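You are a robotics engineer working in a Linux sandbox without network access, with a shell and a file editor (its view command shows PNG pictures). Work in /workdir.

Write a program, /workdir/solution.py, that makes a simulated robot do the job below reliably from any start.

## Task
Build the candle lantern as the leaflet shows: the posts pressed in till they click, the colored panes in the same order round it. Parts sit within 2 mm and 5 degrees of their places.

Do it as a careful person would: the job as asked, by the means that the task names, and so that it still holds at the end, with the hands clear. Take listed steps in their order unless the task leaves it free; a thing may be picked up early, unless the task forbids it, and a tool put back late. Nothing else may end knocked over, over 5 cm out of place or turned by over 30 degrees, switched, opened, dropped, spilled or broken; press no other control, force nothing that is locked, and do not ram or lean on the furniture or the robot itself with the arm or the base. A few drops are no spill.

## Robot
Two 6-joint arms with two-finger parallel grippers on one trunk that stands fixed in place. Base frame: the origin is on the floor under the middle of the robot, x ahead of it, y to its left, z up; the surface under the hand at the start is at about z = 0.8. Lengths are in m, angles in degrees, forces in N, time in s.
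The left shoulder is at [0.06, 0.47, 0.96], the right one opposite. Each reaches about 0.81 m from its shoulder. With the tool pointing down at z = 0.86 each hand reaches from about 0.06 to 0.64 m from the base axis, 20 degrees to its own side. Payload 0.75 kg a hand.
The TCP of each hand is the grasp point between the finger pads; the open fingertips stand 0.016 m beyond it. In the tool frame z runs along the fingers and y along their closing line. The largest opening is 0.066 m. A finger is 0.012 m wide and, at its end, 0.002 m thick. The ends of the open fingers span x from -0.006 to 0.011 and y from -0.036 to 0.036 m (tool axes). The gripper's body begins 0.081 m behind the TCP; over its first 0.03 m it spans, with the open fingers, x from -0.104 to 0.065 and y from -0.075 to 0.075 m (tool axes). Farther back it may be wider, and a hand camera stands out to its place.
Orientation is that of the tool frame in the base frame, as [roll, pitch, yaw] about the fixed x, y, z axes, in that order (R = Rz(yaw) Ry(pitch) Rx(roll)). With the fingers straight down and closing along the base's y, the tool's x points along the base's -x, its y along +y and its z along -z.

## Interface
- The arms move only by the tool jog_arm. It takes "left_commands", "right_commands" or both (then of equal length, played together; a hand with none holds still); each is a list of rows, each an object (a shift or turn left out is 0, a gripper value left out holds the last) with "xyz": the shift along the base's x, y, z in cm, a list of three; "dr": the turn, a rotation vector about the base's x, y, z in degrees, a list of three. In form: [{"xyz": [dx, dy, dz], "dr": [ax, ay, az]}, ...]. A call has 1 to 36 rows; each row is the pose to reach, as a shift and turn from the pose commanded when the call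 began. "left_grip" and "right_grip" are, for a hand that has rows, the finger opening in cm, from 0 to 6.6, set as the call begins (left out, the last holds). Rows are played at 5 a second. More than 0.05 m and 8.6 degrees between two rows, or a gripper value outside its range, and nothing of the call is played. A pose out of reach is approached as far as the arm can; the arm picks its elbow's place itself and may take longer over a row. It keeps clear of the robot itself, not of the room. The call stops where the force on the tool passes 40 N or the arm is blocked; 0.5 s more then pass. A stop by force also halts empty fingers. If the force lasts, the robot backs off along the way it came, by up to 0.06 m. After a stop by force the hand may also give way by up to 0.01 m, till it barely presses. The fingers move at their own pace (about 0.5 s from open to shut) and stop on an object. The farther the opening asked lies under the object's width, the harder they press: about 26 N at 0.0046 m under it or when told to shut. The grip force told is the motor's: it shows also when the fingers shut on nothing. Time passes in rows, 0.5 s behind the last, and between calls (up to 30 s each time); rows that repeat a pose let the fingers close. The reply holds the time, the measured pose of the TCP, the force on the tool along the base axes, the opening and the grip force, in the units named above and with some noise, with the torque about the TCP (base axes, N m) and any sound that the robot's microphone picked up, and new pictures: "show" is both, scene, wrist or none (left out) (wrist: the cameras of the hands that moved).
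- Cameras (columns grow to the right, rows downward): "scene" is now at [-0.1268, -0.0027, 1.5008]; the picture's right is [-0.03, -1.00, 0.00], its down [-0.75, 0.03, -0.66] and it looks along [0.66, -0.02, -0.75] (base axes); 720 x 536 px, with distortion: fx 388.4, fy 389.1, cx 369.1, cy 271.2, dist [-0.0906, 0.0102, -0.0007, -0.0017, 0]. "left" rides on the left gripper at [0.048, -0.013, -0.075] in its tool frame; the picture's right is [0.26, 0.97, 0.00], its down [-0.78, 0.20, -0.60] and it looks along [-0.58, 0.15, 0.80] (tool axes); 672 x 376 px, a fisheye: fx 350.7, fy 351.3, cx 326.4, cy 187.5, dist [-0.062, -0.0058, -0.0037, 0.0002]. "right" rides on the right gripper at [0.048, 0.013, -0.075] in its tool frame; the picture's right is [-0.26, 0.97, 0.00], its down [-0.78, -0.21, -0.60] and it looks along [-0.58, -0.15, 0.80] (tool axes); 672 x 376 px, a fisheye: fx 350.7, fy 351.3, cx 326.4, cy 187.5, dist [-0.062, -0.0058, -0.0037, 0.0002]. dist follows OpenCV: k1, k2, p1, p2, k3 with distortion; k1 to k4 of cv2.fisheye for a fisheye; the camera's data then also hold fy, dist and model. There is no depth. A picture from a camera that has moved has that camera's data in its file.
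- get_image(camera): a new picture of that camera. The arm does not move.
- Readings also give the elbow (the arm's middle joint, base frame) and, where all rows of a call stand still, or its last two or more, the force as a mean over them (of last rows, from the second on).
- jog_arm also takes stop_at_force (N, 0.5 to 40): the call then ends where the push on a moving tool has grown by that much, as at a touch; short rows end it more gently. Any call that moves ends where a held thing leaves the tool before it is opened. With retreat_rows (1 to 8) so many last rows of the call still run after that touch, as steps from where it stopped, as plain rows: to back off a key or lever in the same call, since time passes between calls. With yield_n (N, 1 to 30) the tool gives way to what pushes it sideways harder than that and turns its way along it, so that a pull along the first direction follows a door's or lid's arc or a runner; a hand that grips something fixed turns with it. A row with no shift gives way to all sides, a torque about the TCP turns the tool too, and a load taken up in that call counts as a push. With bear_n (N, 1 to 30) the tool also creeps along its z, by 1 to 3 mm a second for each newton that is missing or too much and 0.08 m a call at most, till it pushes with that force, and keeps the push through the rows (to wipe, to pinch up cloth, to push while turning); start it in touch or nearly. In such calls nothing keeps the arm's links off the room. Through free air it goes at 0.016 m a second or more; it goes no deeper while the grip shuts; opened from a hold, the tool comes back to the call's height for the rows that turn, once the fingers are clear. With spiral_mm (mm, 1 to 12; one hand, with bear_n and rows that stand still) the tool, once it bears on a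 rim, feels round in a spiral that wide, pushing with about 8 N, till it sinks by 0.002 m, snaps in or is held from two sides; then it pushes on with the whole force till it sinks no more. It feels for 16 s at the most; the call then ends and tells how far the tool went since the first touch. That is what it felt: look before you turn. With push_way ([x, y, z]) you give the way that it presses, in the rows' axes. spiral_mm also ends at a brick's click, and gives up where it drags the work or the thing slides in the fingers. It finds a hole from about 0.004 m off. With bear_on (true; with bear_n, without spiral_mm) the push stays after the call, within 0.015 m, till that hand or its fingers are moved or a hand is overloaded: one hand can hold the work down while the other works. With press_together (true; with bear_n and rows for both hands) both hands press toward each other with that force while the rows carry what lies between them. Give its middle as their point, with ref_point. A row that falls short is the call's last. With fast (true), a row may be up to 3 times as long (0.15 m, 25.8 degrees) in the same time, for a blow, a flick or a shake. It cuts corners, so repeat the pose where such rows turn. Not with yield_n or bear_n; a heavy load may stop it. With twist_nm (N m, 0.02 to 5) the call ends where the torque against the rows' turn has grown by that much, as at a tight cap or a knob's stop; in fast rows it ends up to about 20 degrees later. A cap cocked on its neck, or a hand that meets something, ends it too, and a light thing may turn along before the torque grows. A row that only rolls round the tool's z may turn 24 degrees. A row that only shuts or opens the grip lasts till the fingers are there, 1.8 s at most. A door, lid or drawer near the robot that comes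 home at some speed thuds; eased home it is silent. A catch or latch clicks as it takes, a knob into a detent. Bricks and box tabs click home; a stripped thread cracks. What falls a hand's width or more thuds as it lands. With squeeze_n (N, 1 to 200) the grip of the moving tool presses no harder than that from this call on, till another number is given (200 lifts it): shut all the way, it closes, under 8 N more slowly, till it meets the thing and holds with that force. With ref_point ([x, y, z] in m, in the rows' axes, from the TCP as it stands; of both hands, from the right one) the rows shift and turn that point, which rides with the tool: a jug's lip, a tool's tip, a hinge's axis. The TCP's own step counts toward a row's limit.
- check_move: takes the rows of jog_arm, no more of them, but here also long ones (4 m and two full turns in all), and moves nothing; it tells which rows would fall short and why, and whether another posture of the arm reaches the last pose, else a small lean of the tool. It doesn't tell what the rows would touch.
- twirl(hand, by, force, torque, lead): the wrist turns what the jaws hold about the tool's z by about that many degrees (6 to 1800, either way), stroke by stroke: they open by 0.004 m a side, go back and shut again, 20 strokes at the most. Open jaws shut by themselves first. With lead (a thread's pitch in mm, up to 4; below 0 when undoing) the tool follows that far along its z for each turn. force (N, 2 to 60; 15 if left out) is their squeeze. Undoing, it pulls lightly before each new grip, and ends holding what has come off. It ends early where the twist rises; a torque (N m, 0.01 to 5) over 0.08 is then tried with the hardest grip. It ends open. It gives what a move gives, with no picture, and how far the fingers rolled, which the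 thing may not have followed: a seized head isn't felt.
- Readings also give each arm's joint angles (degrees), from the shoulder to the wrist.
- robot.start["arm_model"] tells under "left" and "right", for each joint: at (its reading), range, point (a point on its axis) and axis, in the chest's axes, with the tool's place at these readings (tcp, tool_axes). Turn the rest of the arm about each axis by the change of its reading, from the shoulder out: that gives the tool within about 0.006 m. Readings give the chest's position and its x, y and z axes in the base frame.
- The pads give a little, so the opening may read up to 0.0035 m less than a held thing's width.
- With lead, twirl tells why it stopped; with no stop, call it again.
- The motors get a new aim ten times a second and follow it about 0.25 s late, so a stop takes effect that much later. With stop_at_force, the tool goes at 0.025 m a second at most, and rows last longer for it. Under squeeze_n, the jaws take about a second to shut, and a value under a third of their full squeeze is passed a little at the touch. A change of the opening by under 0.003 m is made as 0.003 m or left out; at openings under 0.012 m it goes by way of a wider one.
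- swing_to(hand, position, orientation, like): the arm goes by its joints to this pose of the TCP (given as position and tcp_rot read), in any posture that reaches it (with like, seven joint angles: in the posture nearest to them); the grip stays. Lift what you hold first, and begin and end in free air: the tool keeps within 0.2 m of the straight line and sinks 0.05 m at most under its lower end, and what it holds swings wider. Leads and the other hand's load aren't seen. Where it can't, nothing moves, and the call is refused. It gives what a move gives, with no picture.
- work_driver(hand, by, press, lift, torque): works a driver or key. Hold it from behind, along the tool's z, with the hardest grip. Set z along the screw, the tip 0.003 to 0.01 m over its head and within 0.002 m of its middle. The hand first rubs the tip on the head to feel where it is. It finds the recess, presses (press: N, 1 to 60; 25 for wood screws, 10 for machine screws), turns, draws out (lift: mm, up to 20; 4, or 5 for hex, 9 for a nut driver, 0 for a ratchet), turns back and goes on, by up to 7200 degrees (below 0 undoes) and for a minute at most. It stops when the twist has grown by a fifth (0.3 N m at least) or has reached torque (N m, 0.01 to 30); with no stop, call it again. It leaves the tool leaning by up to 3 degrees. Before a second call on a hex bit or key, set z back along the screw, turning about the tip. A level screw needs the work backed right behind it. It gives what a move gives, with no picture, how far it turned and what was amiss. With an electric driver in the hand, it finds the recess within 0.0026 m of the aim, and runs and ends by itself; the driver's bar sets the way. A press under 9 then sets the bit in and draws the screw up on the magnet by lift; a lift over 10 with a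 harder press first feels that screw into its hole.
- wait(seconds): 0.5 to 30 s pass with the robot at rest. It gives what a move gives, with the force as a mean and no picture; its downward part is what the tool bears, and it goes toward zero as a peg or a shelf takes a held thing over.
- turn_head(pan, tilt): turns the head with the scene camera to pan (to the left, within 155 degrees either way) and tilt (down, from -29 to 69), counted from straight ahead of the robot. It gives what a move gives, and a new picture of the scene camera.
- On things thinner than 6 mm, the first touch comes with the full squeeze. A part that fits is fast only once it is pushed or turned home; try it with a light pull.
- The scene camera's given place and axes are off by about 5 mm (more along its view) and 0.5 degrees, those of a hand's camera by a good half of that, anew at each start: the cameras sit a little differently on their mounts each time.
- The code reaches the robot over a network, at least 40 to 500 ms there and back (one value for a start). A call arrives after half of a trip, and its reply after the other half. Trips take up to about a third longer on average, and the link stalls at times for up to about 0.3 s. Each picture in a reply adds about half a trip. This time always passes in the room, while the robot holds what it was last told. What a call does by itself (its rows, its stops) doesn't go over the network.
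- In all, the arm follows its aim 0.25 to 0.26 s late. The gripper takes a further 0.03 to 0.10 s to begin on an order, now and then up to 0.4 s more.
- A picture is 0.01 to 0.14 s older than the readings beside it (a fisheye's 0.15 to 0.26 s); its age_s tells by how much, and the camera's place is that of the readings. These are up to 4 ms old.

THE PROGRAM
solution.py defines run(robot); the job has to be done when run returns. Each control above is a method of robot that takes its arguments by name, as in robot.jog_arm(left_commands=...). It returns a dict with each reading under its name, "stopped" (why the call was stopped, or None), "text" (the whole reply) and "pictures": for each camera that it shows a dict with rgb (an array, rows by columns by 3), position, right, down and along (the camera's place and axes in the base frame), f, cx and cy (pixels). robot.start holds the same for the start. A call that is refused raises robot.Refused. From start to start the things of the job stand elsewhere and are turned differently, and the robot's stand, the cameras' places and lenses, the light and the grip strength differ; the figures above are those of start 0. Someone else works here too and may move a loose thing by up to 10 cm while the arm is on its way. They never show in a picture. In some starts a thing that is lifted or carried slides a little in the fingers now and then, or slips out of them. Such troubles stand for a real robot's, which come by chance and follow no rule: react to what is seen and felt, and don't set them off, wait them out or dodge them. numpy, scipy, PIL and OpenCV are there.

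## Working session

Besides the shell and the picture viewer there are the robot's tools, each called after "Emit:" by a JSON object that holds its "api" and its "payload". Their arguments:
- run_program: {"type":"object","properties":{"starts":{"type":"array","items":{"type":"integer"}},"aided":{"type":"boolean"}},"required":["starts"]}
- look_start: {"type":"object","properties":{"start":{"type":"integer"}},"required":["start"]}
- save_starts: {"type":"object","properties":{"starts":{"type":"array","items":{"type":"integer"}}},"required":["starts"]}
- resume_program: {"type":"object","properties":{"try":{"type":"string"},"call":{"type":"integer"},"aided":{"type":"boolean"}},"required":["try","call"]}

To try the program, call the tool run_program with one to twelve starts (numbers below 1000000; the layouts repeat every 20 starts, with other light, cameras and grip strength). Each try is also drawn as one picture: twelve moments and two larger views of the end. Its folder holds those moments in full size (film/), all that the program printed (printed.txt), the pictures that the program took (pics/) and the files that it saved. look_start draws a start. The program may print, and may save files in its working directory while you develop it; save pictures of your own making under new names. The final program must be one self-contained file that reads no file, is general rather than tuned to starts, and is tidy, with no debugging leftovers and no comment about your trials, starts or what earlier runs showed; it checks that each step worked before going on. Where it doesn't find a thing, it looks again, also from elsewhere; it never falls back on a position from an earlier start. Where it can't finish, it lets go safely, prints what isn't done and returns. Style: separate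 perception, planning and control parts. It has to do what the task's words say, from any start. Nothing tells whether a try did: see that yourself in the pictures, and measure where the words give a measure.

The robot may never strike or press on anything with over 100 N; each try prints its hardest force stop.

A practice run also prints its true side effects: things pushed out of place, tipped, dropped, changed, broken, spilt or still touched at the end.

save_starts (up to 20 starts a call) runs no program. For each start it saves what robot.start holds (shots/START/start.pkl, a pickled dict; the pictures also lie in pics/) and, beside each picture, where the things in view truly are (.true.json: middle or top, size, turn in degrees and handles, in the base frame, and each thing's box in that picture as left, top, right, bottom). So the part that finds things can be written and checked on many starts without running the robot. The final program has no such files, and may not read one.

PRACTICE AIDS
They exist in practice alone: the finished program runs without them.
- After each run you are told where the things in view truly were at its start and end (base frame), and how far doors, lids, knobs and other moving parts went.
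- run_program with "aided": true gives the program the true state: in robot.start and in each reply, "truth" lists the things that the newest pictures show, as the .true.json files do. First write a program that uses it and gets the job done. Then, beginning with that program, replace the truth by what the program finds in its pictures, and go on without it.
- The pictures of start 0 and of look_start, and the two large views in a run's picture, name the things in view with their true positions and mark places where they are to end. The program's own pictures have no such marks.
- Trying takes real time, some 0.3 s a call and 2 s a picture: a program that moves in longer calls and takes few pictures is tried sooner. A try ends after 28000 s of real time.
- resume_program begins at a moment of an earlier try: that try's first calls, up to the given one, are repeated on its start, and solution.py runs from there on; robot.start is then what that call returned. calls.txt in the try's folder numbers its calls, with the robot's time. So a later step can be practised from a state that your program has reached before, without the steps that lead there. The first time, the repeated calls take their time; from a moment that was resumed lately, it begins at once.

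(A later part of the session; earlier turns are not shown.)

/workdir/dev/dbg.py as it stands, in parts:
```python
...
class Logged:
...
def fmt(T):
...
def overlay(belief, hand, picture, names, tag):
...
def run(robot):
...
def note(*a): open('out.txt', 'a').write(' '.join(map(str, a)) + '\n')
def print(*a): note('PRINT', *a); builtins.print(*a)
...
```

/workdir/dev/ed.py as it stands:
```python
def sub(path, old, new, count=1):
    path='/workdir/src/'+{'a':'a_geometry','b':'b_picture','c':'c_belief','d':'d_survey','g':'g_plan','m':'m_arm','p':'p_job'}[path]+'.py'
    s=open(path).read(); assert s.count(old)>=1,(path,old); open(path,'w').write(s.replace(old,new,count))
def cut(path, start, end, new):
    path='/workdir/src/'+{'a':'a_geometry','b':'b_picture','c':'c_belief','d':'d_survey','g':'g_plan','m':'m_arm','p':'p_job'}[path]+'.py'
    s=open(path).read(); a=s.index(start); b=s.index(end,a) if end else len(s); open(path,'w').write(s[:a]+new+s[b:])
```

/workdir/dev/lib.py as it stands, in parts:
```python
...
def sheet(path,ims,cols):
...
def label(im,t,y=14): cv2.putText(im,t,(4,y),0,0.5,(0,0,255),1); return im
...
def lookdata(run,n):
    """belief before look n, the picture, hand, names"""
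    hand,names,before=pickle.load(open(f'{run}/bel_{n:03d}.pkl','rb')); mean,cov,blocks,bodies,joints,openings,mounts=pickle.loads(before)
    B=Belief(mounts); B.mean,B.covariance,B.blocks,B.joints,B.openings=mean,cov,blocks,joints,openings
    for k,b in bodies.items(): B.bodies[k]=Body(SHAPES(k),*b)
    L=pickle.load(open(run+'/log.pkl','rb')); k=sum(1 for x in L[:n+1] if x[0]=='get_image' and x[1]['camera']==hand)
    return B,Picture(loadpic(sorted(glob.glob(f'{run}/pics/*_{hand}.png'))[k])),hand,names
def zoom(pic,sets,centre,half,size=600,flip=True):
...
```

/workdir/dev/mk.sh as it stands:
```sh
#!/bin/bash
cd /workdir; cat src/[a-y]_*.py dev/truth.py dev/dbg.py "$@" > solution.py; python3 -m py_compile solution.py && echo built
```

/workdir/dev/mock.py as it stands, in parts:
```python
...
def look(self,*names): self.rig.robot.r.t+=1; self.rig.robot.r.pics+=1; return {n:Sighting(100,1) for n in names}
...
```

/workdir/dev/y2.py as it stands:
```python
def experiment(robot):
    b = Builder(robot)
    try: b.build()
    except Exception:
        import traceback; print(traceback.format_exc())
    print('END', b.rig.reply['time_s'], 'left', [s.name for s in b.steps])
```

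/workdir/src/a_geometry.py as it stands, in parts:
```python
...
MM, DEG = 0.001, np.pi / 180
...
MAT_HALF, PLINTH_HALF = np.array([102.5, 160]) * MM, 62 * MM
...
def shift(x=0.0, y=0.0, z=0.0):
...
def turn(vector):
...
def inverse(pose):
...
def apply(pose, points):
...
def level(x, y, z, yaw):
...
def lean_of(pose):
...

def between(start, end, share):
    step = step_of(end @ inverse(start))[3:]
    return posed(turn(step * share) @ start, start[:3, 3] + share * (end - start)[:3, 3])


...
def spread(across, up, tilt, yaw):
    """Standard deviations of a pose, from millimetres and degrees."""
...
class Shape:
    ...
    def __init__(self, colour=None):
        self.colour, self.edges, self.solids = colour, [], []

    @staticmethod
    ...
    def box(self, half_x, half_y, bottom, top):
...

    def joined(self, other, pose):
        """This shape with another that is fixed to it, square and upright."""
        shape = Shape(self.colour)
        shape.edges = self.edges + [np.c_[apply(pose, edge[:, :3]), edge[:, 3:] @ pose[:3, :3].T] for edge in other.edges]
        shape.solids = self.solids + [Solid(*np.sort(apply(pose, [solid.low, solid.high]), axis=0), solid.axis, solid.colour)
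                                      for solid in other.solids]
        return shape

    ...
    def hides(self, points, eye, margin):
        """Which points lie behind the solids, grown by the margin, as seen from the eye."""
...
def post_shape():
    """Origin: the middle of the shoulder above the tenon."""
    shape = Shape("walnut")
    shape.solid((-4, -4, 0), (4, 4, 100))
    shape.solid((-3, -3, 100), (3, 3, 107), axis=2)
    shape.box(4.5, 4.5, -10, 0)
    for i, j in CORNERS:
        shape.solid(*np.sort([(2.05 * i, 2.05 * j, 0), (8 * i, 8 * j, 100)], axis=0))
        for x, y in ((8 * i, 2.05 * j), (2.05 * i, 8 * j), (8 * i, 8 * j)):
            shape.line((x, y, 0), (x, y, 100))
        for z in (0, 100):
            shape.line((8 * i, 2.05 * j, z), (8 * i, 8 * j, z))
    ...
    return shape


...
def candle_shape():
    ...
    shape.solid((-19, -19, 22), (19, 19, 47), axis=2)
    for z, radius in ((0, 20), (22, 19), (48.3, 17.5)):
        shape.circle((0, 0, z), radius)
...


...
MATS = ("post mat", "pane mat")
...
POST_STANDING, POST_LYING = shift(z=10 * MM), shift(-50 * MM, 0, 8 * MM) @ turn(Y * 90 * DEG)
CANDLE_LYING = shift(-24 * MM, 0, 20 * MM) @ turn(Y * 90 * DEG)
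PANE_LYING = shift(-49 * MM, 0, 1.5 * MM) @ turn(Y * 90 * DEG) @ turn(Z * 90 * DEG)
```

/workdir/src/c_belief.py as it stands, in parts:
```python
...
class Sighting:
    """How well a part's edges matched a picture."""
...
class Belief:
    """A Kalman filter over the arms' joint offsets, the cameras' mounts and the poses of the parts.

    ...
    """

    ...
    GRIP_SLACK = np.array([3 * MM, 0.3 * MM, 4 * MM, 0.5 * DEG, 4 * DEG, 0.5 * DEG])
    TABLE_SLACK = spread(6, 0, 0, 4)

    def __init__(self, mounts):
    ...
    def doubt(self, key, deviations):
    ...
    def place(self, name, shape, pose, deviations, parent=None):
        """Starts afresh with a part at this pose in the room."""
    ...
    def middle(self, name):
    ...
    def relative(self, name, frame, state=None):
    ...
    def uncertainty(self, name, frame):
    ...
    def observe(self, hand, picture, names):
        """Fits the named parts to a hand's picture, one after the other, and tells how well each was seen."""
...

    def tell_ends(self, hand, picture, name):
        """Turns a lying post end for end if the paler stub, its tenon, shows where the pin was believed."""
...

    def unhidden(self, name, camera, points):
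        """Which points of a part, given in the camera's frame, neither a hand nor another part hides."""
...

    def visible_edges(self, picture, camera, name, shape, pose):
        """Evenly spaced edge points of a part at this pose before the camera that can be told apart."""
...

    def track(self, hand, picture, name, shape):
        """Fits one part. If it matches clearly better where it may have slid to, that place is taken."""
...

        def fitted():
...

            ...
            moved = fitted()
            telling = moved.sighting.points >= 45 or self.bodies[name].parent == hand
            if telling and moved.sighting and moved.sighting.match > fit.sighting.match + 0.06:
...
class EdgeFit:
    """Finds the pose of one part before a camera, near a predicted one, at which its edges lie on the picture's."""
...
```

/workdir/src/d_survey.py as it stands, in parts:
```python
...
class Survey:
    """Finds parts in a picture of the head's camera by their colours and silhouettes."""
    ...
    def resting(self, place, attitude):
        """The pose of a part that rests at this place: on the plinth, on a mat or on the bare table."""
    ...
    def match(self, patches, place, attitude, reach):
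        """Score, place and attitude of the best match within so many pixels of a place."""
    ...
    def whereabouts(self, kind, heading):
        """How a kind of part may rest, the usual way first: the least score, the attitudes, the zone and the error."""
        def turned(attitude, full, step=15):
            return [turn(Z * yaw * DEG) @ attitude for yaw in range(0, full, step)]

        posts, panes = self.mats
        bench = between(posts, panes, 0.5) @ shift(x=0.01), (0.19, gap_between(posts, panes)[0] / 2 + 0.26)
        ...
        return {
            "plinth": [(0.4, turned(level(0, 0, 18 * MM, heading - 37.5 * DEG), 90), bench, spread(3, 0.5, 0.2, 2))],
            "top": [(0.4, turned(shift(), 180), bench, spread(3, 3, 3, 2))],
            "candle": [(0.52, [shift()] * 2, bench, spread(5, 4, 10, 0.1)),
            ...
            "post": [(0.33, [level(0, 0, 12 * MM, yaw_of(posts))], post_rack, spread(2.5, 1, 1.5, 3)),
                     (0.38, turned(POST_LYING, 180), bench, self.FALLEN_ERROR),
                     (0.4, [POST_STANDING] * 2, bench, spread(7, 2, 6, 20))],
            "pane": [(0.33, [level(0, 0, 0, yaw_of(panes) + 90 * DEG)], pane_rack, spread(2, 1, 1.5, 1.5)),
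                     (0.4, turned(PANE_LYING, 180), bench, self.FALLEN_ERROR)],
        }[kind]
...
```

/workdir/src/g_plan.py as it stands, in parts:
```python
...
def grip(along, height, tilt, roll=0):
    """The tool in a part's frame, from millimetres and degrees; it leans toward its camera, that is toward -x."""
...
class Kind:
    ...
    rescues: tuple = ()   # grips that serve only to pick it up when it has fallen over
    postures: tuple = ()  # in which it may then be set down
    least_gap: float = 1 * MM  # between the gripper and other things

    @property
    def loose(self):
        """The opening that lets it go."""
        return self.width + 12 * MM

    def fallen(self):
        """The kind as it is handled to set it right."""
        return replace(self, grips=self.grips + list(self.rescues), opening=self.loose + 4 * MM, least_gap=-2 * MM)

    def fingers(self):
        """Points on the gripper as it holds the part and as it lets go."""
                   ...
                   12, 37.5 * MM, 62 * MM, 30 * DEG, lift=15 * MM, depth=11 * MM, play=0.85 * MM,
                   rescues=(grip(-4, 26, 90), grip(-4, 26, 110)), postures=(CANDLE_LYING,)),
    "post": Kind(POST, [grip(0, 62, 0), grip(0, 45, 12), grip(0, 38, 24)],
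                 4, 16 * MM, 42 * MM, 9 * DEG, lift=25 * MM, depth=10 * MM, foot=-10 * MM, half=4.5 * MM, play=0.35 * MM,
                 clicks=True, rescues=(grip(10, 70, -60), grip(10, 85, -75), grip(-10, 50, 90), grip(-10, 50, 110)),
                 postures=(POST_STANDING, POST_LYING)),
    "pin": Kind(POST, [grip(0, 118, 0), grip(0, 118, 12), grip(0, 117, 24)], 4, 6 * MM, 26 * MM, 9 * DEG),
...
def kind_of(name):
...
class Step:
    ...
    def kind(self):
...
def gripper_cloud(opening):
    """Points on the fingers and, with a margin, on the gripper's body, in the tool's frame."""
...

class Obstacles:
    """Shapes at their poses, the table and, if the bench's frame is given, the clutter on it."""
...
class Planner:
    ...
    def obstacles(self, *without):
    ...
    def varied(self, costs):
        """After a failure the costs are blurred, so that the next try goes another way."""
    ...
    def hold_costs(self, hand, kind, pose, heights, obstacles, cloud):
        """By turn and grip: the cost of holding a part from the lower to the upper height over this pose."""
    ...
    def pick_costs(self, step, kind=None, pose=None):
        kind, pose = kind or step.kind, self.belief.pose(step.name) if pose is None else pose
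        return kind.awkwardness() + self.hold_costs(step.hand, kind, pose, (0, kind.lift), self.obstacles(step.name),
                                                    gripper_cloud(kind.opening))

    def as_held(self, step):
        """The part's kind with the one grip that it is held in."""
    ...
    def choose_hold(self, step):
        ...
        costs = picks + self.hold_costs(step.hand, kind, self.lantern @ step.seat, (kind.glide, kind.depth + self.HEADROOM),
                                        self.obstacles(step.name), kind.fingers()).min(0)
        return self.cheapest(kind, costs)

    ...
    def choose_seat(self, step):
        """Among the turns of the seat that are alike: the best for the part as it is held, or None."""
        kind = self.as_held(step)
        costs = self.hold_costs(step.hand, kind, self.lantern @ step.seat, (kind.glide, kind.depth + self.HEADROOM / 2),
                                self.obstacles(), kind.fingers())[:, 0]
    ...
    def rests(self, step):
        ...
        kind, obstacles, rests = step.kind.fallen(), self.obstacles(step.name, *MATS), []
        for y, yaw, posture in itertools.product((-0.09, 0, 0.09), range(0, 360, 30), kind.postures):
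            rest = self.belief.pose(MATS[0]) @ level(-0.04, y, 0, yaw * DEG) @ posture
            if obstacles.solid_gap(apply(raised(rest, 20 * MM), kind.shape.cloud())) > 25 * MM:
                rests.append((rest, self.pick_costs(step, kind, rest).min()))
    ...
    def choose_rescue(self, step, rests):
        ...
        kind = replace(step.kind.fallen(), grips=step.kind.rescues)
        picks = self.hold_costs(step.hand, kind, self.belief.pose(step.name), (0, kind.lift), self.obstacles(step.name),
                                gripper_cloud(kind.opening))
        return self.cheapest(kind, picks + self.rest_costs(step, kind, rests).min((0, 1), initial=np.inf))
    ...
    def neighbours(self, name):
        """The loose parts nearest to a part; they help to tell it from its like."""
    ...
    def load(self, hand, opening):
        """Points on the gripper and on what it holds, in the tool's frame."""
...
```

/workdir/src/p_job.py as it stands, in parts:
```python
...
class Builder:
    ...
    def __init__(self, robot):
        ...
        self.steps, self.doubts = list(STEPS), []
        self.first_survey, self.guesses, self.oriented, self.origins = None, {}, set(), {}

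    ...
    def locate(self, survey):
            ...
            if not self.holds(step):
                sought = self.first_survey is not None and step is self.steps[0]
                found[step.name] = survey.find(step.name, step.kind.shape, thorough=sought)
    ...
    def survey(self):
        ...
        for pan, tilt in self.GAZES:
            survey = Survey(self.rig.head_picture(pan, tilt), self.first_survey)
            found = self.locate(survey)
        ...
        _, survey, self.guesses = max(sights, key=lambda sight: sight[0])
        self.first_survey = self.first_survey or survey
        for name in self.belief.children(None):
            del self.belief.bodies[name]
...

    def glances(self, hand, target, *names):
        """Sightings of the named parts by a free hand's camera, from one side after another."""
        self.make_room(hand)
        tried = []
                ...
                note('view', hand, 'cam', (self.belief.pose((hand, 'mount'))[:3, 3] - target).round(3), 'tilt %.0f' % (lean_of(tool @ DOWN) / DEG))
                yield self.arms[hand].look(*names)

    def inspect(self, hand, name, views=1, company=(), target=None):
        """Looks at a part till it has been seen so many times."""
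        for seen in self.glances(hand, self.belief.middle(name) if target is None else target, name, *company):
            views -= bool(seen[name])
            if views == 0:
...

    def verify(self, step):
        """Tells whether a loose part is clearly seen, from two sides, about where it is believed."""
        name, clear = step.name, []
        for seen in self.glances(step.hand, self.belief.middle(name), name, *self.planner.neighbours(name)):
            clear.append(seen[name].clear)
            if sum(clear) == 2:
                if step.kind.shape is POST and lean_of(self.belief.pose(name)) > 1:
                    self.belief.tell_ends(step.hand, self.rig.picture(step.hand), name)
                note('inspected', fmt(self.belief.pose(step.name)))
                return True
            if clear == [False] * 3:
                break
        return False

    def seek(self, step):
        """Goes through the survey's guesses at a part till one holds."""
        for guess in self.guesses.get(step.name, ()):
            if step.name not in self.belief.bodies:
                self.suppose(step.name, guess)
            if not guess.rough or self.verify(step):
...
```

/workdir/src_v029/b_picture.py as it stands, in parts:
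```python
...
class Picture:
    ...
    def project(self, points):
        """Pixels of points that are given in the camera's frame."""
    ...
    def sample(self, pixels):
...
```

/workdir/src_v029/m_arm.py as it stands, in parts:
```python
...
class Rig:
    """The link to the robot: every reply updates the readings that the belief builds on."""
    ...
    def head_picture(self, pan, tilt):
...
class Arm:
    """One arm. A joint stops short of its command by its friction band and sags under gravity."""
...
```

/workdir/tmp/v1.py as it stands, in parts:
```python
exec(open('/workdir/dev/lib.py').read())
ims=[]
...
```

View /workdir/tmp/v1.png

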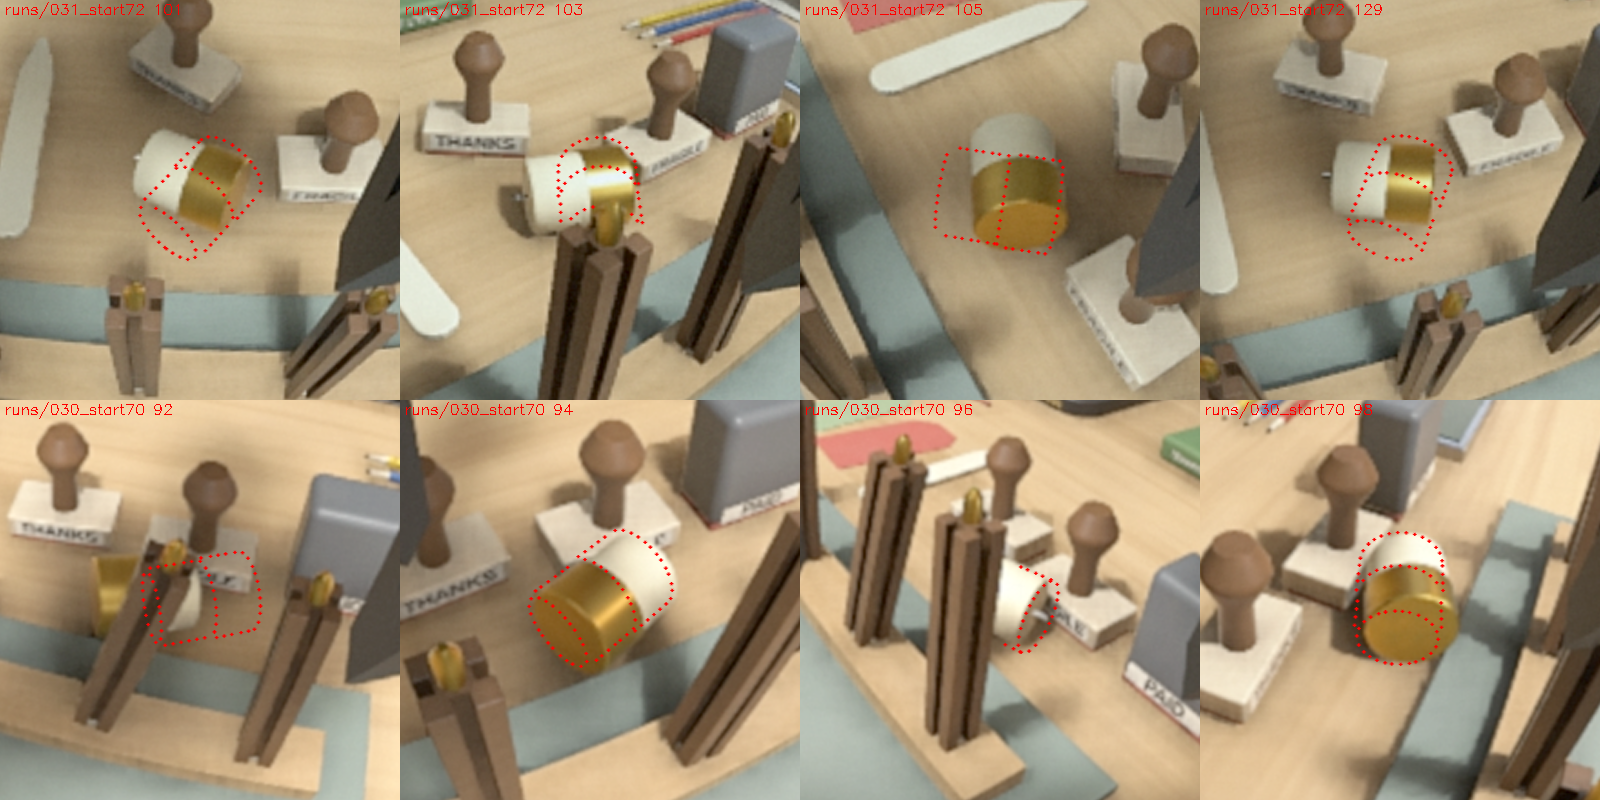

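```bash
cd /workdir; cp -r src src_v031; cat dev/dbg.py; cat > tmp/e1.py <<'E'
import sys; sys.path.insert(0,'/workdir/dev')
from ed import *
# geometry
sub('a','''def between(start, end, share):''','''def turned(pose, full, step):
    """The pose turned about the vertical, every so many degrees."""
    return [turn(Z * yaw * DEG) @ pose for yaw in range(0, full, step)]


def between(start, end, share):''')
sub('a','''        self.colour, self.edges, self.solids = colour, [], []
''','''        self.colour, self.edges, self.solids, self.ends = colour, [], [], []
''')
sub('a','''    def joined(self, other, pose):''','''    def mark_end(self, radius, heights, step):
        """Points round one end of a part that has like ends: first the pale one, then the gilt one."""
        self.ends.append(np.array([pose[:3, 3] for height in heights
                                   for pose in turned(shift(radius * MM, 0, height * MM), 360, step)]))

    def joined(self, other, pose):''')
sub('a','''    shape.box(4.5, 4.5, -10, 0)
''','''    shape.box(4.5, 4.5, -10, 0)
    shape.mark_end(4.5, (-4, -5, -6), 90)
    shape.mark_end(3, (104, 105, 106), 90)
''')
sub('a','''    for z, radius in ((0, 20), (22, 19), (48.3, 17.5)):''','''    shape.mark_end(19, (31, 36, 41), 20)
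    shape.mark_end(20, (6, 11, 16), 20)
    for z, radius in ((0, 20), (22, 19), (48.3, 17.5)):''')
# belief
sub('c','''    @property
    def missing(self):''','''    @property
    def evidence(self):
        """The edge points that matched, less those that did not."""
        return self.points * (2 * self.match - 1)

    @property
    def missing(self):''')
sub('c','''    TABLE_SLACK = spread(6, 0, 0, 4)
''','''    TABLE_SLACK, GUESS_SPREAD = spread(6, 0, 0, 4), spread(9, 3, 5, 11)
''')
cut('c','    def tell_ends(','    def unhidden(','''    def recognise(self, hand, picture, name, poses):
        """Believes a loose part to rest in one of these poses if that matches better. Tells whether one did."""
        camera, shape = (hand, "mount"), self.bodies[name].shape
        believed = self.fitted(picture, camera, name, shape).sighting
        if believed.match > 0.8:
            return False
        fits = []
        for pose in poses:
            axes = np.kron(np.eye(2), pose[:3, :3])
            prior = inverse(self.pose(camera)) @ pose, axes.T * self.GUESS_SPREAD ** 2 @ axes
            fits += [fit for fit in [self.fitted(picture, camera, name, shape, prior)] if fit.sighting.clear]
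        best = max(fits, key=lambda fit: fit.sighting.evidence, default=None)
        if best is None or best.sighting.evidence < believed.evidence + 8:
            return False
        self.place(name, shape, self.pose(camera) @ best.pose, self.GUESS_SPREAD / 2)
        return True

    def tell_ends(self, hand, picture, name):
        """Turns a lying part end for end if it shows paler where its gilt end was believed."""
        camera, shape, blues = (hand, "mount"), self.bodies[name].shape, []
        pose = self.relative(name, camera)
        for points in shape.ends:
            seen = ~shape.hides(points, inverse(pose)[:3, 3], -0.1 * MM) & self.unhidden(name, camera, apply(pose, points))
            blues.append(picture.sample(picture.project(apply(pose, points)))[seen, 2])
        note('ends', [np.round(np.sort(b)[[0, len(b) // 2, -1]]) if len(b) else None for b in blues])
        if blues and min(map(len, blues)) > 2 and np.median(blues[1]) > np.median(blues[0]):
            flip = shift(*sum(points.mean(0) for points in shape.ends)) @ turn(X * np.pi)
            self.place(name, shape, self.pose(name) @ flip, spread(3, 1.5, 2, 2))

''')
cut('c','    def track(','            telling = ','''    def fitted(self, picture, camera, name, shape, prior=None):
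        """The fit of a part near a pose before the camera (pose, covariance), by default near the believed one."""
        pose, covariance = prior or (self.relative(name, camera), self.uncertainty(name, camera))
        fit = EdgeFit(picture, pose, covariance, lambda pose: self.visible_edges(picture, camera, name, shape, pose))
        fit.run(self.random)
        return fit

    def track(self, hand, picture, name, shape):
        """Fits one part. If it matches clearly better where it may have slid to, that place is taken."""
        camera = (hand, "mount")
        fit = self.fitted(picture, camera, name, shape)
        if name in self.bodies and self.bodies[name].slack is not None and fit.sighting.match < 0.93:
            covariance = self.covariance.copy()
            self.doubt(name, self.bodies[name].slack)
            moved = self.fitted(picture, camera, name, shape)
''')
# survey
sub('d','''        def turned(attitude, full, step=15):
            return [turn(Z * yaw * DEG) @ attitude for yaw in range(0, full, step)]

''','')
sub('d','heading - 37.5 * DEG), 90)','heading - 37.5 * DEG), 90, 15)')
sub('d','turned(shift(), 180)','turned(shift(), 180, 15)')
sub('d','turned(POST_LYING, 180)','turned(POST_LYING, 180, 15)')
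sub('d','turned(PANE_LYING, 180)','turned(PANE_LYING, 180, 15)')
# planning
sub('g','''    postures: tuple = ()  # in which it may then be set down
''','''    postures: tuple = ()  # in which it can rest on a level surface
    graze: float = 0.0    # how deep the margin round the gripper may reach into that surface
''')
sub('g','opening=self.loose + 4 * MM, least_gap=-2 * MM)','opening=self.loose + 4 * MM, graze=3 * MM)')
sub('g','postures=(CANDLE_LYING,))','postures=(shift(), *turned(CANDLE_LYING, 360, 30)))')
sub('g','grip(-10, 50, 90), grip(-10, 50, 110)),','grip(-10, 40, 90), grip(-10, 40, 110)),')
sub('g','postures=(POST_STANDING, POST_LYING))','postures=(*turned(POST_STANDING, 90, 30), *turned(POST_LYING, 360, 30)))')
sub('g','''class Obstacles:''','''def swept(cloud):
    """Points on the gripper, together with those on its way in or out along the fingers."""
    return np.vstack([cloud - Z * back for back in (0, 35 * MM, 70 * MM)])


class Obstacles:''')
sub('g','''kind, pose, (0, kind.lift), self.obstacles(step.name),
                                                    gripper_cloud(kind.opening))''','''kind, pose, (kind.graze, kind.lift),
                                                    self.obstacles(step.name), gripper_cloud(kind.opening))''')
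sub('g','''        for y, yaw, posture in itertools.product((-0.09, 0, 0.09), range(0, 360, 30), kind.postures):
            rest = self.belief.pose(MATS[0]) @ level(-0.04, y, 0, yaw * DEG) @ posture
''','''        for y, posture in itertools.product((-0.09, 0, 0.09), kind.postures):
            rest = self.belief.pose(MATS[0]) @ shift(-0.04, y) @ posture
''')
sub('g','''self.obstacles(step.name), kind.fingers()
        return np.array([onward + self.hold_costs(step.hand, kind, rest, (0, kind.lift), obstacles, cloud)''','''self.obstacles(step.name), swept(kind.fingers())
        return np.array([onward + self.hold_costs(step.hand, kind, rest, (kind.graze, kind.lift), obstacles, cloud)''')
sub('g','''self.belief.pose(step.name), (0, kind.lift), self.obstacles(step.name),
                                gripper_cloud(kind.opening))''','''self.belief.pose(step.name), (kind.graze, kind.lift),
                                self.obstacles(step.name), swept(gripper_cloud(kind.opening)))''')
sub('g','''        kind = self.as_held(step)
        costs = self.varied(self.rest_costs''','''        kind = replace(step.kind, grips=self.as_held(step).grips, graze=6 * MM)
        costs = self.varied(self.rest_costs''')
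# job
sub('p','''self.first_survey, self.guesses, self.oriented, self.origins = None, {}, set(), {}''','''self.surveys, self.guesses, self.oriented, self.origins = [], {}, set(), {}''')
sub('p','''sought = self.first_survey is not None and step is self.steps[0]''','''sought = bool(self.surveys) and step is self.steps[0]''')
sub('p','Survey(self.rig.head_picture(pan, tilt), self.first_survey)','Survey(self.rig.head_picture(pan, tilt), *self.surveys[:1])')
sub('p','''        self.first_survey = self.first_survey or survey
''','''        self.surveys.append(survey)
''')
sub('p','''    def glances(self, hand, target, *names):
        """Sightings of the named parts by a free hand's camera, from one side after another."""
''','''    def stations(self, hand, target):
        """Takes a free hand's camera to one side of the target after another."""
''')
sub('p','''                yield self.arms[hand].look(*names)
''','''                yield self.arms[hand]

    def glances(self, hand, target, *names):
        """Sightings of the named parts from one side after another."""
        return (arm.look(*names) for arm in self.stations(hand, target))
''')
cut('p','    def verify(','    def seek(','''    def verify(self, step):
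        """Tells whether a loose part is clearly seen from two sides, in whatever posture, about where it is believed."""
        belief, name, clear = self.belief, step.name, 0
        for count, arm in enumerate(self.stations(step.hand, belief.middle(name))):
            picture = self.rig.picture(arm.hand)
            postures = [self.surveys[-1].resting(belief.middle(name), posture) for posture in step.kind.postures]
            if belief.recognise(arm.hand, picture, name, postures):
                note('recognised', fmt(belief.pose(name)))
                clear = 0
            if belief.observe(arm.hand, picture, [name, *self.planner.neighbours(name)])[name].clear:
                clear += 1
                if lean_of(belief.pose(name)) > 60 * DEG:
                    belief.tell_ends(arm.hand, picture, name)
            if clear == 2 or (clear, count) == (0, 2):
                break
        note('inspected', clear, fmt(self.belief.pose(step.name)))
        return clear == 2

''')
E
python3 tmp/e1.py && dev/mk.sh dev/y2.py && python3 dev/mock.py 3 | tail -3
```

```text
# ---- development helpers
import pickle, time
np.set_printoptions(linewidth=200, suppress=True, precision=2)
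class Logged:
    def __init__(s, robot):
        s.r, s.start, s.Refused, s.log = robot, robot.start, robot.Refused, [('start', {}, robot.start)]
    def __getattr__(s, name):
        def f(**kw):
            out = getattr(s.r, name)(**kw)
            s.log.append((name, kw, out))
            return out
        return f
    def save(s):
        slim = [(n, k, {a: b for a, b in r.items() if a != 'pictures'}) for n, k, r in s.log]
        pickle.dump(slim, open('log.pkl', 'wb'))
def truth_of(reply, name, near=None):
    ts = [t for t in reply.get('truth', []) if name in t['name']]
    if near is not None: ts.sort(key=lambda t: np.linalg.norm(np.array(t['centre'][:2]) - near[:2]))
    return [(t['centre'], t['yaw'], t['tilt']) for t in ts[:1]]
def fmt(T):
    s = step_of(T); return '%s mm %s deg' % ((s[:3] / MM).round(2), (s[3:] / DEG).round(1))
def overlay(belief, hand, picture, names, tag):
    im = cv2.resize((255 * (picture.rgb[:, :, ::-1] / 255.) ** .7).astype(np.uint8), None, fx=2, fy=2, interpolation=cv2.INTER_CUBIC)
    for k, n in enumerate(names):
        T = belief.relative(n, (hand, 'mount')); P, D = belief.visible_edges(picture, (hand, 'mount'), n, belief.compound(n), T)
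        for u in picture.project(apply(T, P)):
            cv2.circle(im, tuple(np.round(((u + .5) * 2 - .5) * 16).astype(int).tolist()), 14, [(0, 255, 0), (255, 255, 0), (255, 0, 255), (0, 255, 255)][k % 4], -1, cv2.LINE_AA, 4)
    cv2.imwrite('ov_%s.jpg' % tag, im[::-1, ::-1])
def dbg_look(self, *names):
    pic = self.rig.picture(self.hand); n = len(self.rig.robot.log) - 1
    before = pickle.dumps((self.belief.mean, self.belief.covariance, self.belief.blocks, {k: (b.pose, b.parent, b.slack, b.fast) for k, b in self.belief.bodies.items()}, self.belief.joints, self.belief.openings, self.belief.mounts))
    open('bel_%03d.pkl' % n, 'wb').write(pickle.dumps((self.hand, names, before)))
    seen = self.belief.observe(self.hand, pic, names)
    overlay(self.belief, self.hand, pic, names, '%03d_%s' % (n, self.hand))
    note('  look', n, self.hand, ' '.join('%s:%d/%.2f' % (k, v.points, v.match) for k, v in seen.items()))
    return seen
Arm.look = dbg_look
def status(arm, tag=''):
    r = arm.rig.reply; h = arm.hand
    note(tag, '#%d t%.0f' % (len(arm.rig.robot.log) - 1, r['time_s']), 'F', r[h + '_contact_force'], 'w', r[h + '_width'], r['stopped'] or '', *[(k, r[k]) for k in r if not k.startswith(('left_', 'right_', 'chest', 'head', 'time', 'text', 'truth', 'pict', 'stopp')) and 'allow' not in k])
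def run(robot):
    robot = Logged(robot)
    try: experiment(robot)
    finally: robot.save()
import builtins
def note(*a): open('out.txt', 'a').write(' '.join(map(str, a)) + '\n')
def print(*a): note('PRINT', *a); builtins.print(*a)
def true_offset(builder, name, seat):
    r = builder.rig.robot.log[-1][2]; tr = r.get('truth') or []
    pl = [true_pose(t)[1] for t in tr if t['name'] == 'lantern plinth']
    P = builder.belief.pose('plinth') @ seat
    ts = [t for t in tr if t['name'] in TRUE_KINDS and name.endswith(true_pose(t)[0])]
    if not ts: return 'no truth'
    t = min(ts, key=lambda t: np.linalg.norm(true_pose(t)[1][:3, 3] - P[:3, 3]))
    return 'true', t['centre'], t['yaw'], t['tilt'], ('rel', (apply(inverse(pl[0]), true_pose(t)[1][:3, 3]) / MM).round(1).tolist()) if pl else ''
built

PRINT END 35.299999999999976 left ['candle', 'first post', 'second post', 'third post', 'fourth post', 'pink pane', 'blue pane', 'green pane', 'yellow pane', 'top']
```

```bash
cd /workdir; python3 dev/mock.py 3 | tail -22 | cut -c1-200; cat dev/mock.py
```

```text
  File "<string>", line 2134, in do
  File "<string>", line 1846, in seek
  File "<string>", line 1827, in verify
  File "<string>", line 1512, in picture
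  File "<string>", line 1507, in call
  File "<string>", line 2217, in f
AttributeError: 'Mock' object has no attribute 'get_image'

END 35.299999999999976 left ['candle', 'first post', 'second post', 'third post', 'fourth post', 'pink pane', 'blue pane', 'green pane', 'yellow pane', 'top']
3 cpu 13 pics 2 handgap 40 limits 0 Traceback (most recent call last):
  File "<string>", line 2266, in experiment
  File "<string>", line 2169, in build
  File "<string>", line 2134, in do
  File "<string>", line 1846, in seek
  File "<string>", line 1827, in verify
  File "<string>", line 1512, in picture
  File "<string>", line 1507, in call
  File "<string>", line 2217, in f
AttributeError: 'Mock' object has no attribute 'get_image'

PRINT END 35.299999999999976 left ['candle', 'first post', 'second post', 'third post', 'fourth post', 'pink pane', 'blue pane', 'green pane', 'yellow pane', 'top']

import sys,os,pickle,json
os.makedirs('/workdir/tmp/mock',exist_ok=True); os.chdir('/workdir/tmp/mock')
exec(open('/workdir/solution.py').read())
CL=gripper_cloud(.066)
class Mock:
    class Refused(Exception): pass
    def __init__(s,n):
        s.start=pickle.load(open(f'/workdir/shots/{n}/start.pkl','rb')); s.start['truth']=json.load(open(f'/workdir/shots/{n}/pics/000_scene.true.json'))['things']
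        s.aim={h:read_pose(s.start,h) for h in HANDS}; s.w={h:.066 for h in HANDS}; s.t=0; s.q={h:Linkage(h).solve(s.aim[h]) for h in HANDS}; s.pics=0
    def reply(s):
        r={'time_s':s.t,'stopped':None,'heard':'snap','truth':[]}
        for h in HANDS:
            T=Linkage(h).tool(s.q[h]); r[h+'_position']=T[:3,3]; r[h+'_tcp_rot']=Rotation.from_matrix(T[:3,:3]).as_euler('xyz',degrees=True); r[h+'_width']=max(s.w[h],.036 if s.w[h]==0 else 0); r[h+'_contact_force']=[0,0,0]
        return r
    def settle(s,h):
        a=Arm.__new__(Arm); a.linkage=Linkage(h); c=a.linkage.solve(s.aim[h]); c=2*c-a.resting(c)
        if np.any(c<Linkage.LOW-3*DEG) or np.any(c>Linkage.HIGH+3*DEG): print('LIMIT',h,c/DEG)
        s.q[h]=s.q[h]+.05*(c-s.q[h]); s.q[h]=np.clip(s.q[h],c-Arm.BAND,c+Arm.BAND)
    def swing_to(s,hand,position,orientation):
        s.aim[hand]=posed(Rotation.from_euler('xyz',orientation,degrees=True).as_matrix(),position); s.settle(hand); s.t+=1; return s.reply()
    def turn_head(s,pan,tilt): return {**s.reply(),'pictures':s.start['pictures']}
    def jog_arm(s,**k):
        for h in HANDS:
            if h+'_commands' in k:
                a=s.aim[h]; assert 1<=len(k[h+'_commands'])<=36
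                for c in k[h+'_commands']:
                    n=posed(turn(np.array(c['dr'])*DEG)@a,a[:3,3]+np.array(c['xyz'])/100); d,g=gap_between(s.aim[h],n); assert d<.05 and g<8.6*DEG; s.aim[h]=n; s.settle(h); s.t+=.2; s.gap=min(getattr(s,'gap',1),GRIPPER.distance(apply(inverse(s.aim[OTHER[h]])@n,CL)))
                if h+'_grip' in k: s.w[h]=k[h+'_grip']/100
        s.t+=.7; return s.reply()
def look(self,*names): self.rig.robot.r.t+=1; self.rig.robot.r.pics+=1; return {n:Sighting(100,1) for n in names}
Arm.look=look; Builder.feels_held=lambda s,step: True
for n in map(int,sys.argv[1:]):
    if os.path.exists('out.txt'): os.remove('out.txt')
    m=Mock(n); t0=time.process_time(); run(m); o=open('out.txt').read(); builtins.print(n,'cpu %.0f'%(time.process_time()-t0),'pics',m.pics,'handgap %.0f'%(m.gap/MM),'limits',o.count('LIMIT'),o[o.find('Traceback'):] if 'Traceback' in o else o.splitlines()[-1])
```

```bash
cd /workdir; python3 - <<'E'
s=open('dev/dbg.py').read()
a=s.index('def dbg_look'); b=s.index('def status')
s=s[:a]+'''real_observe, LOGGED = Belief.observe, []
def dbg_observe(self, hand, pic, names):
    n = len(LOGGED[-1].log) - 1
    before = pickle.dumps((self.mean, self.covariance, self.blocks, {k: (b.pose, b.parent, b.slack, b.fast) for k, b in self.bodies.items()}, self.joints, self.openings, self.mounts))
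    open('bel_%03d.pkl' % n, 'wb').write(pickle.dumps((hand, names, before)))
    seen = real_observe(self, hand, pic, names)
    overlay(self, hand, pic, names, '%03d_%s' % (n, hand))
    note('  look', n, hand, ' '.join('%s:%d/%.2f' % (k, v.points, v.match) for k, v in seen.items()))
    return seen
Belief.observe = dbg_observe
'''+s[b:]
s=s.replace("robot = Logged(robot)\n","robot = Logged(robot); LOGGED.append(robot)\n")
open('dev/dbg.py','w').write(s)
s=open('dev/mock.py').read()
s=s.replace('''def look(self,*names): self.rig.robot.r.t+=1; self.rig.robot.r.pics+=1; return {n:Sighting(100,1) for n in names}
Arm.look=look;''','''def picture(self,camera): self.robot.r.t+=1; self.robot.r.pics+=1
Rig.picture=picture; Belief.observe=lambda s,h,p,names:{n:Sighting(100,1) for n in names}; Belief.recognise=lambda *a: False; Belief.tell_ends=lambda *a: None
''').replace('''tell_ends=lambda *a: None
 Builder''','''tell_ends=lambda *a: None
Builder''')
open('dev/mock.py','w').write(s)
E
dev/mk.sh dev/y2.py && python3 dev/mock.py 3 12 | tail -3; cat dev/truth.py; sed -n 95,104p runs/031_start72/out.txt | cut -c1-200
```

```text
built
3 cpu 45 pics 183 handgap 40 limits 0 PRINT END 791.6000000000248 left []
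END 758.8000000000219 left []
12 cpu 59 pics 175 handgap 40 limits 0 PRINT END 758.8000000000219 left []

# ---- development helpers: seeding from the truth
TRUE_KINDS = {'lantern plinth': ('plinth', 9), 'votive candle': ('candle', -24), 'lantern top': ('top', -28.5), 'grooved post': ('post', -50.5)}
TRUE_KINDS.update({c + ' pane': (c + ' pane', -49) for c in ('pink', 'blue', 'green', 'yellow')})
def true_pose(t):
    name, dz = TRUE_KINDS[t['name']]
    R = turn(Z * t['yaw'] * DEG)
    return name, posed(R, np.array(t['centre']) + Z * dz * MM)
def seed(belief, planner, truth):
    posts = sorted([t for t in truth if t['name'] == 'grooved post'], key=lambda t: t['centre'][1])
    for t in truth:
        if t['name'] in TRUE_KINDS:
            name, pose = true_pose(t)
            if name == 'post': name = ('first', 'second', 'third', 'fourth')[posts.index(t)] + ' post'
            belief.place(name, kind_of(name).shape, pose, spread(4, .5 if name == 'plinth' else 1, .2 if name == 'plinth' else 1, 2))
    posts = [belief.pose(n) for n in belief.bodies if n.endswith('post')]; panes = [belief.pose(n) for n in belief.bodies if n.endswith('pane')]
    mats = [level(*np.mean(posts, 0)[:2, 3], MAT_TOP, wrap(yaw_of(posts[0]), np.pi / 2)) @ shift(x=-.055), level(*np.mean(panes, 0)[:2, 3], MAT_TOP, wrap(yaw_of(panes[0]), np.pi / 2)) @ shift(y=.065)]
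    for n, T in zip(MATS, mats): belief.place(n, MAT, T, spread(3, .5, .2, 1))
    planner.boards = mats
view left cam [-0.13 -0.03  0.24] tilt 0
  look 96 left plinth:191/0.98 candle:49/0.55
RESULT candle Sighting(points=49, match=0.5510204081632653) [-3.7   1.55 -3.9 ] mm [-0.5 -2.2  0. ] deg ('true', [0.536, 0.375, 0.82], 150.0, 94, ('rel', [-142.5, 325.3, -22.0]))
view left cam [0.11 0.14 0.21] tilt 10
  look 98 left plinth:202/1.00 candle:53/0.26
RESULT candle Sighting(points=53, match=0.2641509433962264) [ 0.  0. -0.] mm [0. 0. 0.] deg ('true', [0.536, 0.375, 0.82], 150.0, 94, ('rel', [-142.5, 325.3, -22.0]))
view left cam [-0.15  0.02  0.27] tilt 0
  look 101 left candle:60/0.50 second post:95/0.97 third post:85/0.91
view left cam [-0.16  0.18  0.2 ] tilt 20
  look 103 left candle:42/0.40 second post:0/0.00 third post:102/0.95
```

```bash
cd /workdir; cat > tmp/v2.py <<'E'
exec(open('/workdir/dev/lib.py').read())
import re
from multiprocessing import Pool
LOG=[]
def note(*a): LOG.append(' '.join(map(str,a)))
def job(a):
    run,n=a; LOG.clear()
    B,pic,hand,names=lookdata(run,n); name=names[0]; kind=kind_of(name)
    L=pickle.load(open(run+'/log.pkl','rb')); tr=[t for t in L[n][2].get('truth',[]) if ('candle' if name=='candle' else 'grooved') in t['name']]
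    S=Survey.__new__(Survey); S.floors=[(B.pose(m),MAT_HALF) for m in MATS]+[(B.pose('plinth'),PLINTH_HALF)]
    t0=time.process_time(); m0=B.middle(name)
    ch=B.recognise(hand,pic,name,[S.resting(m0,p) for p in kind.postures])
    s=B.observe(hand,pic,names)[name]; z0=B.pose(name)[:3,2]
    if s.clear and lean_of(B.pose(name))>1: B.tell_ends(hand,pic,name)
    fl=z0@B.pose(name)[:3,2]<0
    mid=apply(B.pose(name),Z*(.024 if name=='candle' else .05))
    t=min(tr,key=lambda t:np.linalg.norm(t['centre']-mid)) if tr else None
    cam=(hand,'mount'); pose=B.relative(name,cam); pts,_=B.visible_edges(pic,cam,name,kind.shape,pose)
    im=zoom(pic,[(pic.project(apply(pose,pts)),(0,0,255)),(pic.project(apply(pose,kind.shape.ends[1].mean(0))),(255,0,0))],pic.project(apply(inverse(B.pose(cam)),mid)),90,200)
    txt='%s %d %s ch %d %d/%.2f flip %d head %4.0f lean %2.0f err %s ttilt %s %.1fs %s'%(run[5:],n,name[:6],ch,s.points,s.match,fl,np.arctan2(*B.pose(name)[1::-1,2])/DEG,lean_of(B.pose(name))/DEG,((mid-t['centre'])/MM).round() if t else None,t and t['tilt'],time.process_time()-t0,re.sub(r'array|[ .()]','',' '.join(LOG)))
    return txt,label(im,'%s %d'%(run[5:].replace('start',''),n))
jobs=[]
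for run in sorted(glob.glob('runs/03[01]_*')):
    lines=open(run+'/out.txt').read().splitlines(); dropped=False
    for i,l in enumerate(lines):
        dropped|=l.startswith('DROPPED')
        m=re.match(r'  look (\d+) left (candle|first post)',l)
        if m and dropped and lines[i-1].startswith('view') and m[2]==sys.argv[1]: jobs.append((run,int(m[1])))
print(len(jobs)); jobs=jobs[::int(sys.argv[2])]
with Pool(4) as p: R=p.map(job,jobs)
for t,_ in R: print(t)
sheet('tmp/v2.png',[i for _,i in R],8)
E
nproc; python3 tmp/v2.py candle 2
```

```text
2
86
030_start67 42 candle ch 0 68/0.85 flip 0 head  147 lean  2 err [-1. -1. -1.] ttilt 0 1.3s 
030_start70 42 candle ch 0 57/0.82 flip 0 head  -68 lean 93 err [ 2. -0. -2.] ttilt 93 1.3s ends[[19,105,175],dtype=float32,[17,31,51],dtype=float32]
030_start70 70 candle ch 1 58/0.83 flip 0 head  -66 lean 95 err [ 5.  3. -3.] ttilt 93 4.7s ends[[7,36,118],dtype=float32,[14,35,49],dtype=float32]
030_start70 74 candle ch 1 43/0.95 flip 0 head  -66 lean 90 err [ 4.  1. -1.] ttilt 93 4.1s ends[[35,184,253],dtype=float32,[21,49,68],dtype=float32]
030_start70 92 candle ch 0 57/0.72 flip 0 head  108 lean 92 err [11.  1. -7.] ttilt 93 3.6s ends[[14,35,54],dtype=float32,[1,34,125],dtype=float32]
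030_start70 96 candle ch 1 24/0.92 flip 0 head  -67 lean 94 err [ 5.  3. -4.] ttilt 93 1.7s ends[[52,178,244],dtype=float32,None]
030_start70 117 candle ch 0 67/0.64 flip 0 head  109 lean 91 err [ 8.  2. -5.] ttilt 93 4.7s 
030_start70 121 candle ch 1 27/0.81 flip 0 head  -66 lean 94 err [0. 0. 1.] ttilt 93 2.1s ends[[42,161,222],dtype=float32,None]
030_start74 44 candle ch 0 61/0.90 flip 0 head  147 lean  1 err [ 1. -3. -1.] ttilt 0 0.5s 
030_start74 72 candle ch 1 65/0.97 flip 0 head -146 lean 94 err [ 1. -3. -3.] ttilt 94 3.6s ends[[73,118,143],dtype=float32,[8,28,38],dtype=float32]
030_start74 76 candle ch 1 67/0.97 flip 0 head -146 lean 94 err [-1. -2. -4.] ttilt 94 3.4s ends[[56,113,146],dtype=float32,[7,22,58],dtype=float32]
030_start74 80 candle ch 0 70/0.91 flip 0 head -147 lean 92 err [ 0. -4. -1.] ttilt 94 0.6s ends[[82,146,191],dtype=float32,[10,26,49],dtype=float32]
030_start80 48 candle ch 0 62/0.50 flip 0 head -178 lean 90 err [ 353. -316.  800.] ttilt 94 3.7s 
030_start80 52 candle ch 0 59/0.54 flip 0 head -117 lean 75 err [ 345. -339.  806.] ttilt 94 3.5s 
030_start80 56 candle ch 0 45/0.58 flip 0 head -106 lean 75 err [ 362. -335.  806.] ttilt 94 2.6s 
030_start80 77 candle ch 1 53/0.57 flip 0 head  -96 lean 87 err [ 347. -332.  806.] ttilt 94 3.8s 
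030_start80 81 candle ch 0 41/0.44 flip 0 head -100 lean 90 err [ 342. -343.  800.] ttilt 94 3.3s 
030_start80 103 candle ch 0 62/0.47 flip 0 head  178 lean 90 err [ 349. -317.  800.] ttilt 94 4.1s 
030_start80 107 candle ch 0 40/0.25 flip 0 head  174 lean 87 err [ 348. -343.  807.] ttilt 94 2.4s 
030_start80 129 candle ch 1 55/0.58 flip 0 head    0 lean 71 err [ 348. -312.  811.] ttilt 94 3.1s 
030_start80 133 candle ch 0 45/0.40 flip 0 head  162 lean 90 err [ 409. -517.  800.] ttilt 94 2.4s 
030_start81 44 candle ch 0 69/0.93 flip 0 head  -25 lean  1 err [ 6. -3. -4.] ttilt 0 1.6s 
030_start93 44 candle ch 0 69/0.97 flip 0 head  -17 lean  1 err [-0.  1. -4.] ttilt 0 0.9s 
031_start61 45 candle ch 0 70/0.91 flip 0 head -131 lean  1 err [ 5. -4. -3.] ttilt 0 1.3s 
031_start64 44 candle ch 0 71/0.90 flip 0 head  -18 lean  1 err [10.  3. -2.] ttilt 0 1.4s 
031_start66 56 candle ch 0 50/0.36 flip 0 head  175 lean 90 err [159. -55. 801.] ttilt 93 2.7s 
031_start66 76 candle ch 0 46/0.30 flip 0 head  177 lean 90 err [159. -58. 801.] ttilt 93 3.3s 
031_start66 115 candle ch 0 39/0.38 flip 0 head  176 lean 90 err [158. -55. 801.] ttilt 93 3.2s 
031_start68 45 candle ch 0 70/0.90 flip 0 head   13 lean  1 err [ 6. -1. -1.] ttilt 0 2.3s 
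031_start68 75 candle ch 0 69/0.87 flip 0 head   24 lean  1 err [ 7. -2. -1.] ttilt 0 2.3s 
031_start72 44 candle ch 1 51/0.88 flip 0 head   66 lean 93 err [ 9.  3. -2.] ttilt 94 6.0s ends[[58,87,99],dtype=float32,[8,17,47],dtype=float32]
031_start72 48 candle ch 1 66/0.88 flip 0 head   63 lean 96 err [11.  0. -3.] ttilt 94 5.7s ends[[52,166,212],dtype=float32,[17,35,221],dtype=float32]
031_start72 52 candle ch 0 51/0.57 flip 0 head   -0 lean 94 err [22. 99. -2.] ttilt 94 6.1s 
031_start72 72 candle ch 1 52/0.92 flip 0 head   66 lean 93 err [ 9.  3. -0.] ttilt 94 6.3s ends[[62,92,103],dtype=float32,[5,18,49],dtype=float32]
031_start72 76 candle ch 1 58/0.91 flip 0 head   65 lean 94 err [11.  0. -6.] ttilt 94 4.4s ends[[82,152,195],dtype=float32,[12,35,167],dtype=float32]
031_start72 80 candle ch 0 16/0.56 flip 0 head    5 lean 86 err [-1. 32.  2.] ttilt 94 5.3s 
031_start72 101 candle ch 1 50/0.96 flip 0 head   66 lean 95 err [12.  3. -5.] ttilt 94 5.9s ends[[65,133,175],dtype=float32,[13,29,50],dtype=float32]
031_start72 105 candle ch 1 52/0.92 flip 0 head   65 lean 92 err [11.  5. -4.] ttilt 94 6.2s ends[[42,89,115],dtype=float32,[10,24,34],dtype=float32]
031_start72 109 candle ch 0 32/0.47 flip 0 head   17 lean 90 err [-6. 78.  0.] ttilt 94 3.3s 
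031_start72 129 candle ch 1 56/0.98 flip 0 head   64 lean 94 err [12.  1. -6.] ttilt 94 5.3s ends[[66,112,160],dtype=float32,[15,37,67],dtype=float32]
031_start72 133 candle ch 1 66/0.89 flip 0 head   62 lean 102 err [10. -3. -8.] ttilt 94 5.8s ends[[96,153,205],dtype=float32,[17,37,158],dtype=float32]
031_start72 137 candle ch 0 31/0.39 flip 0 head   17 lean 90 err [-7. 78.  0.] ttilt 94 5.7s 
031_start73 75 candle ch 0 71/0.86 flip 0 head  -32 lean  0 err [ 0.  2. -2.] ttilt 0 2.1s 
```

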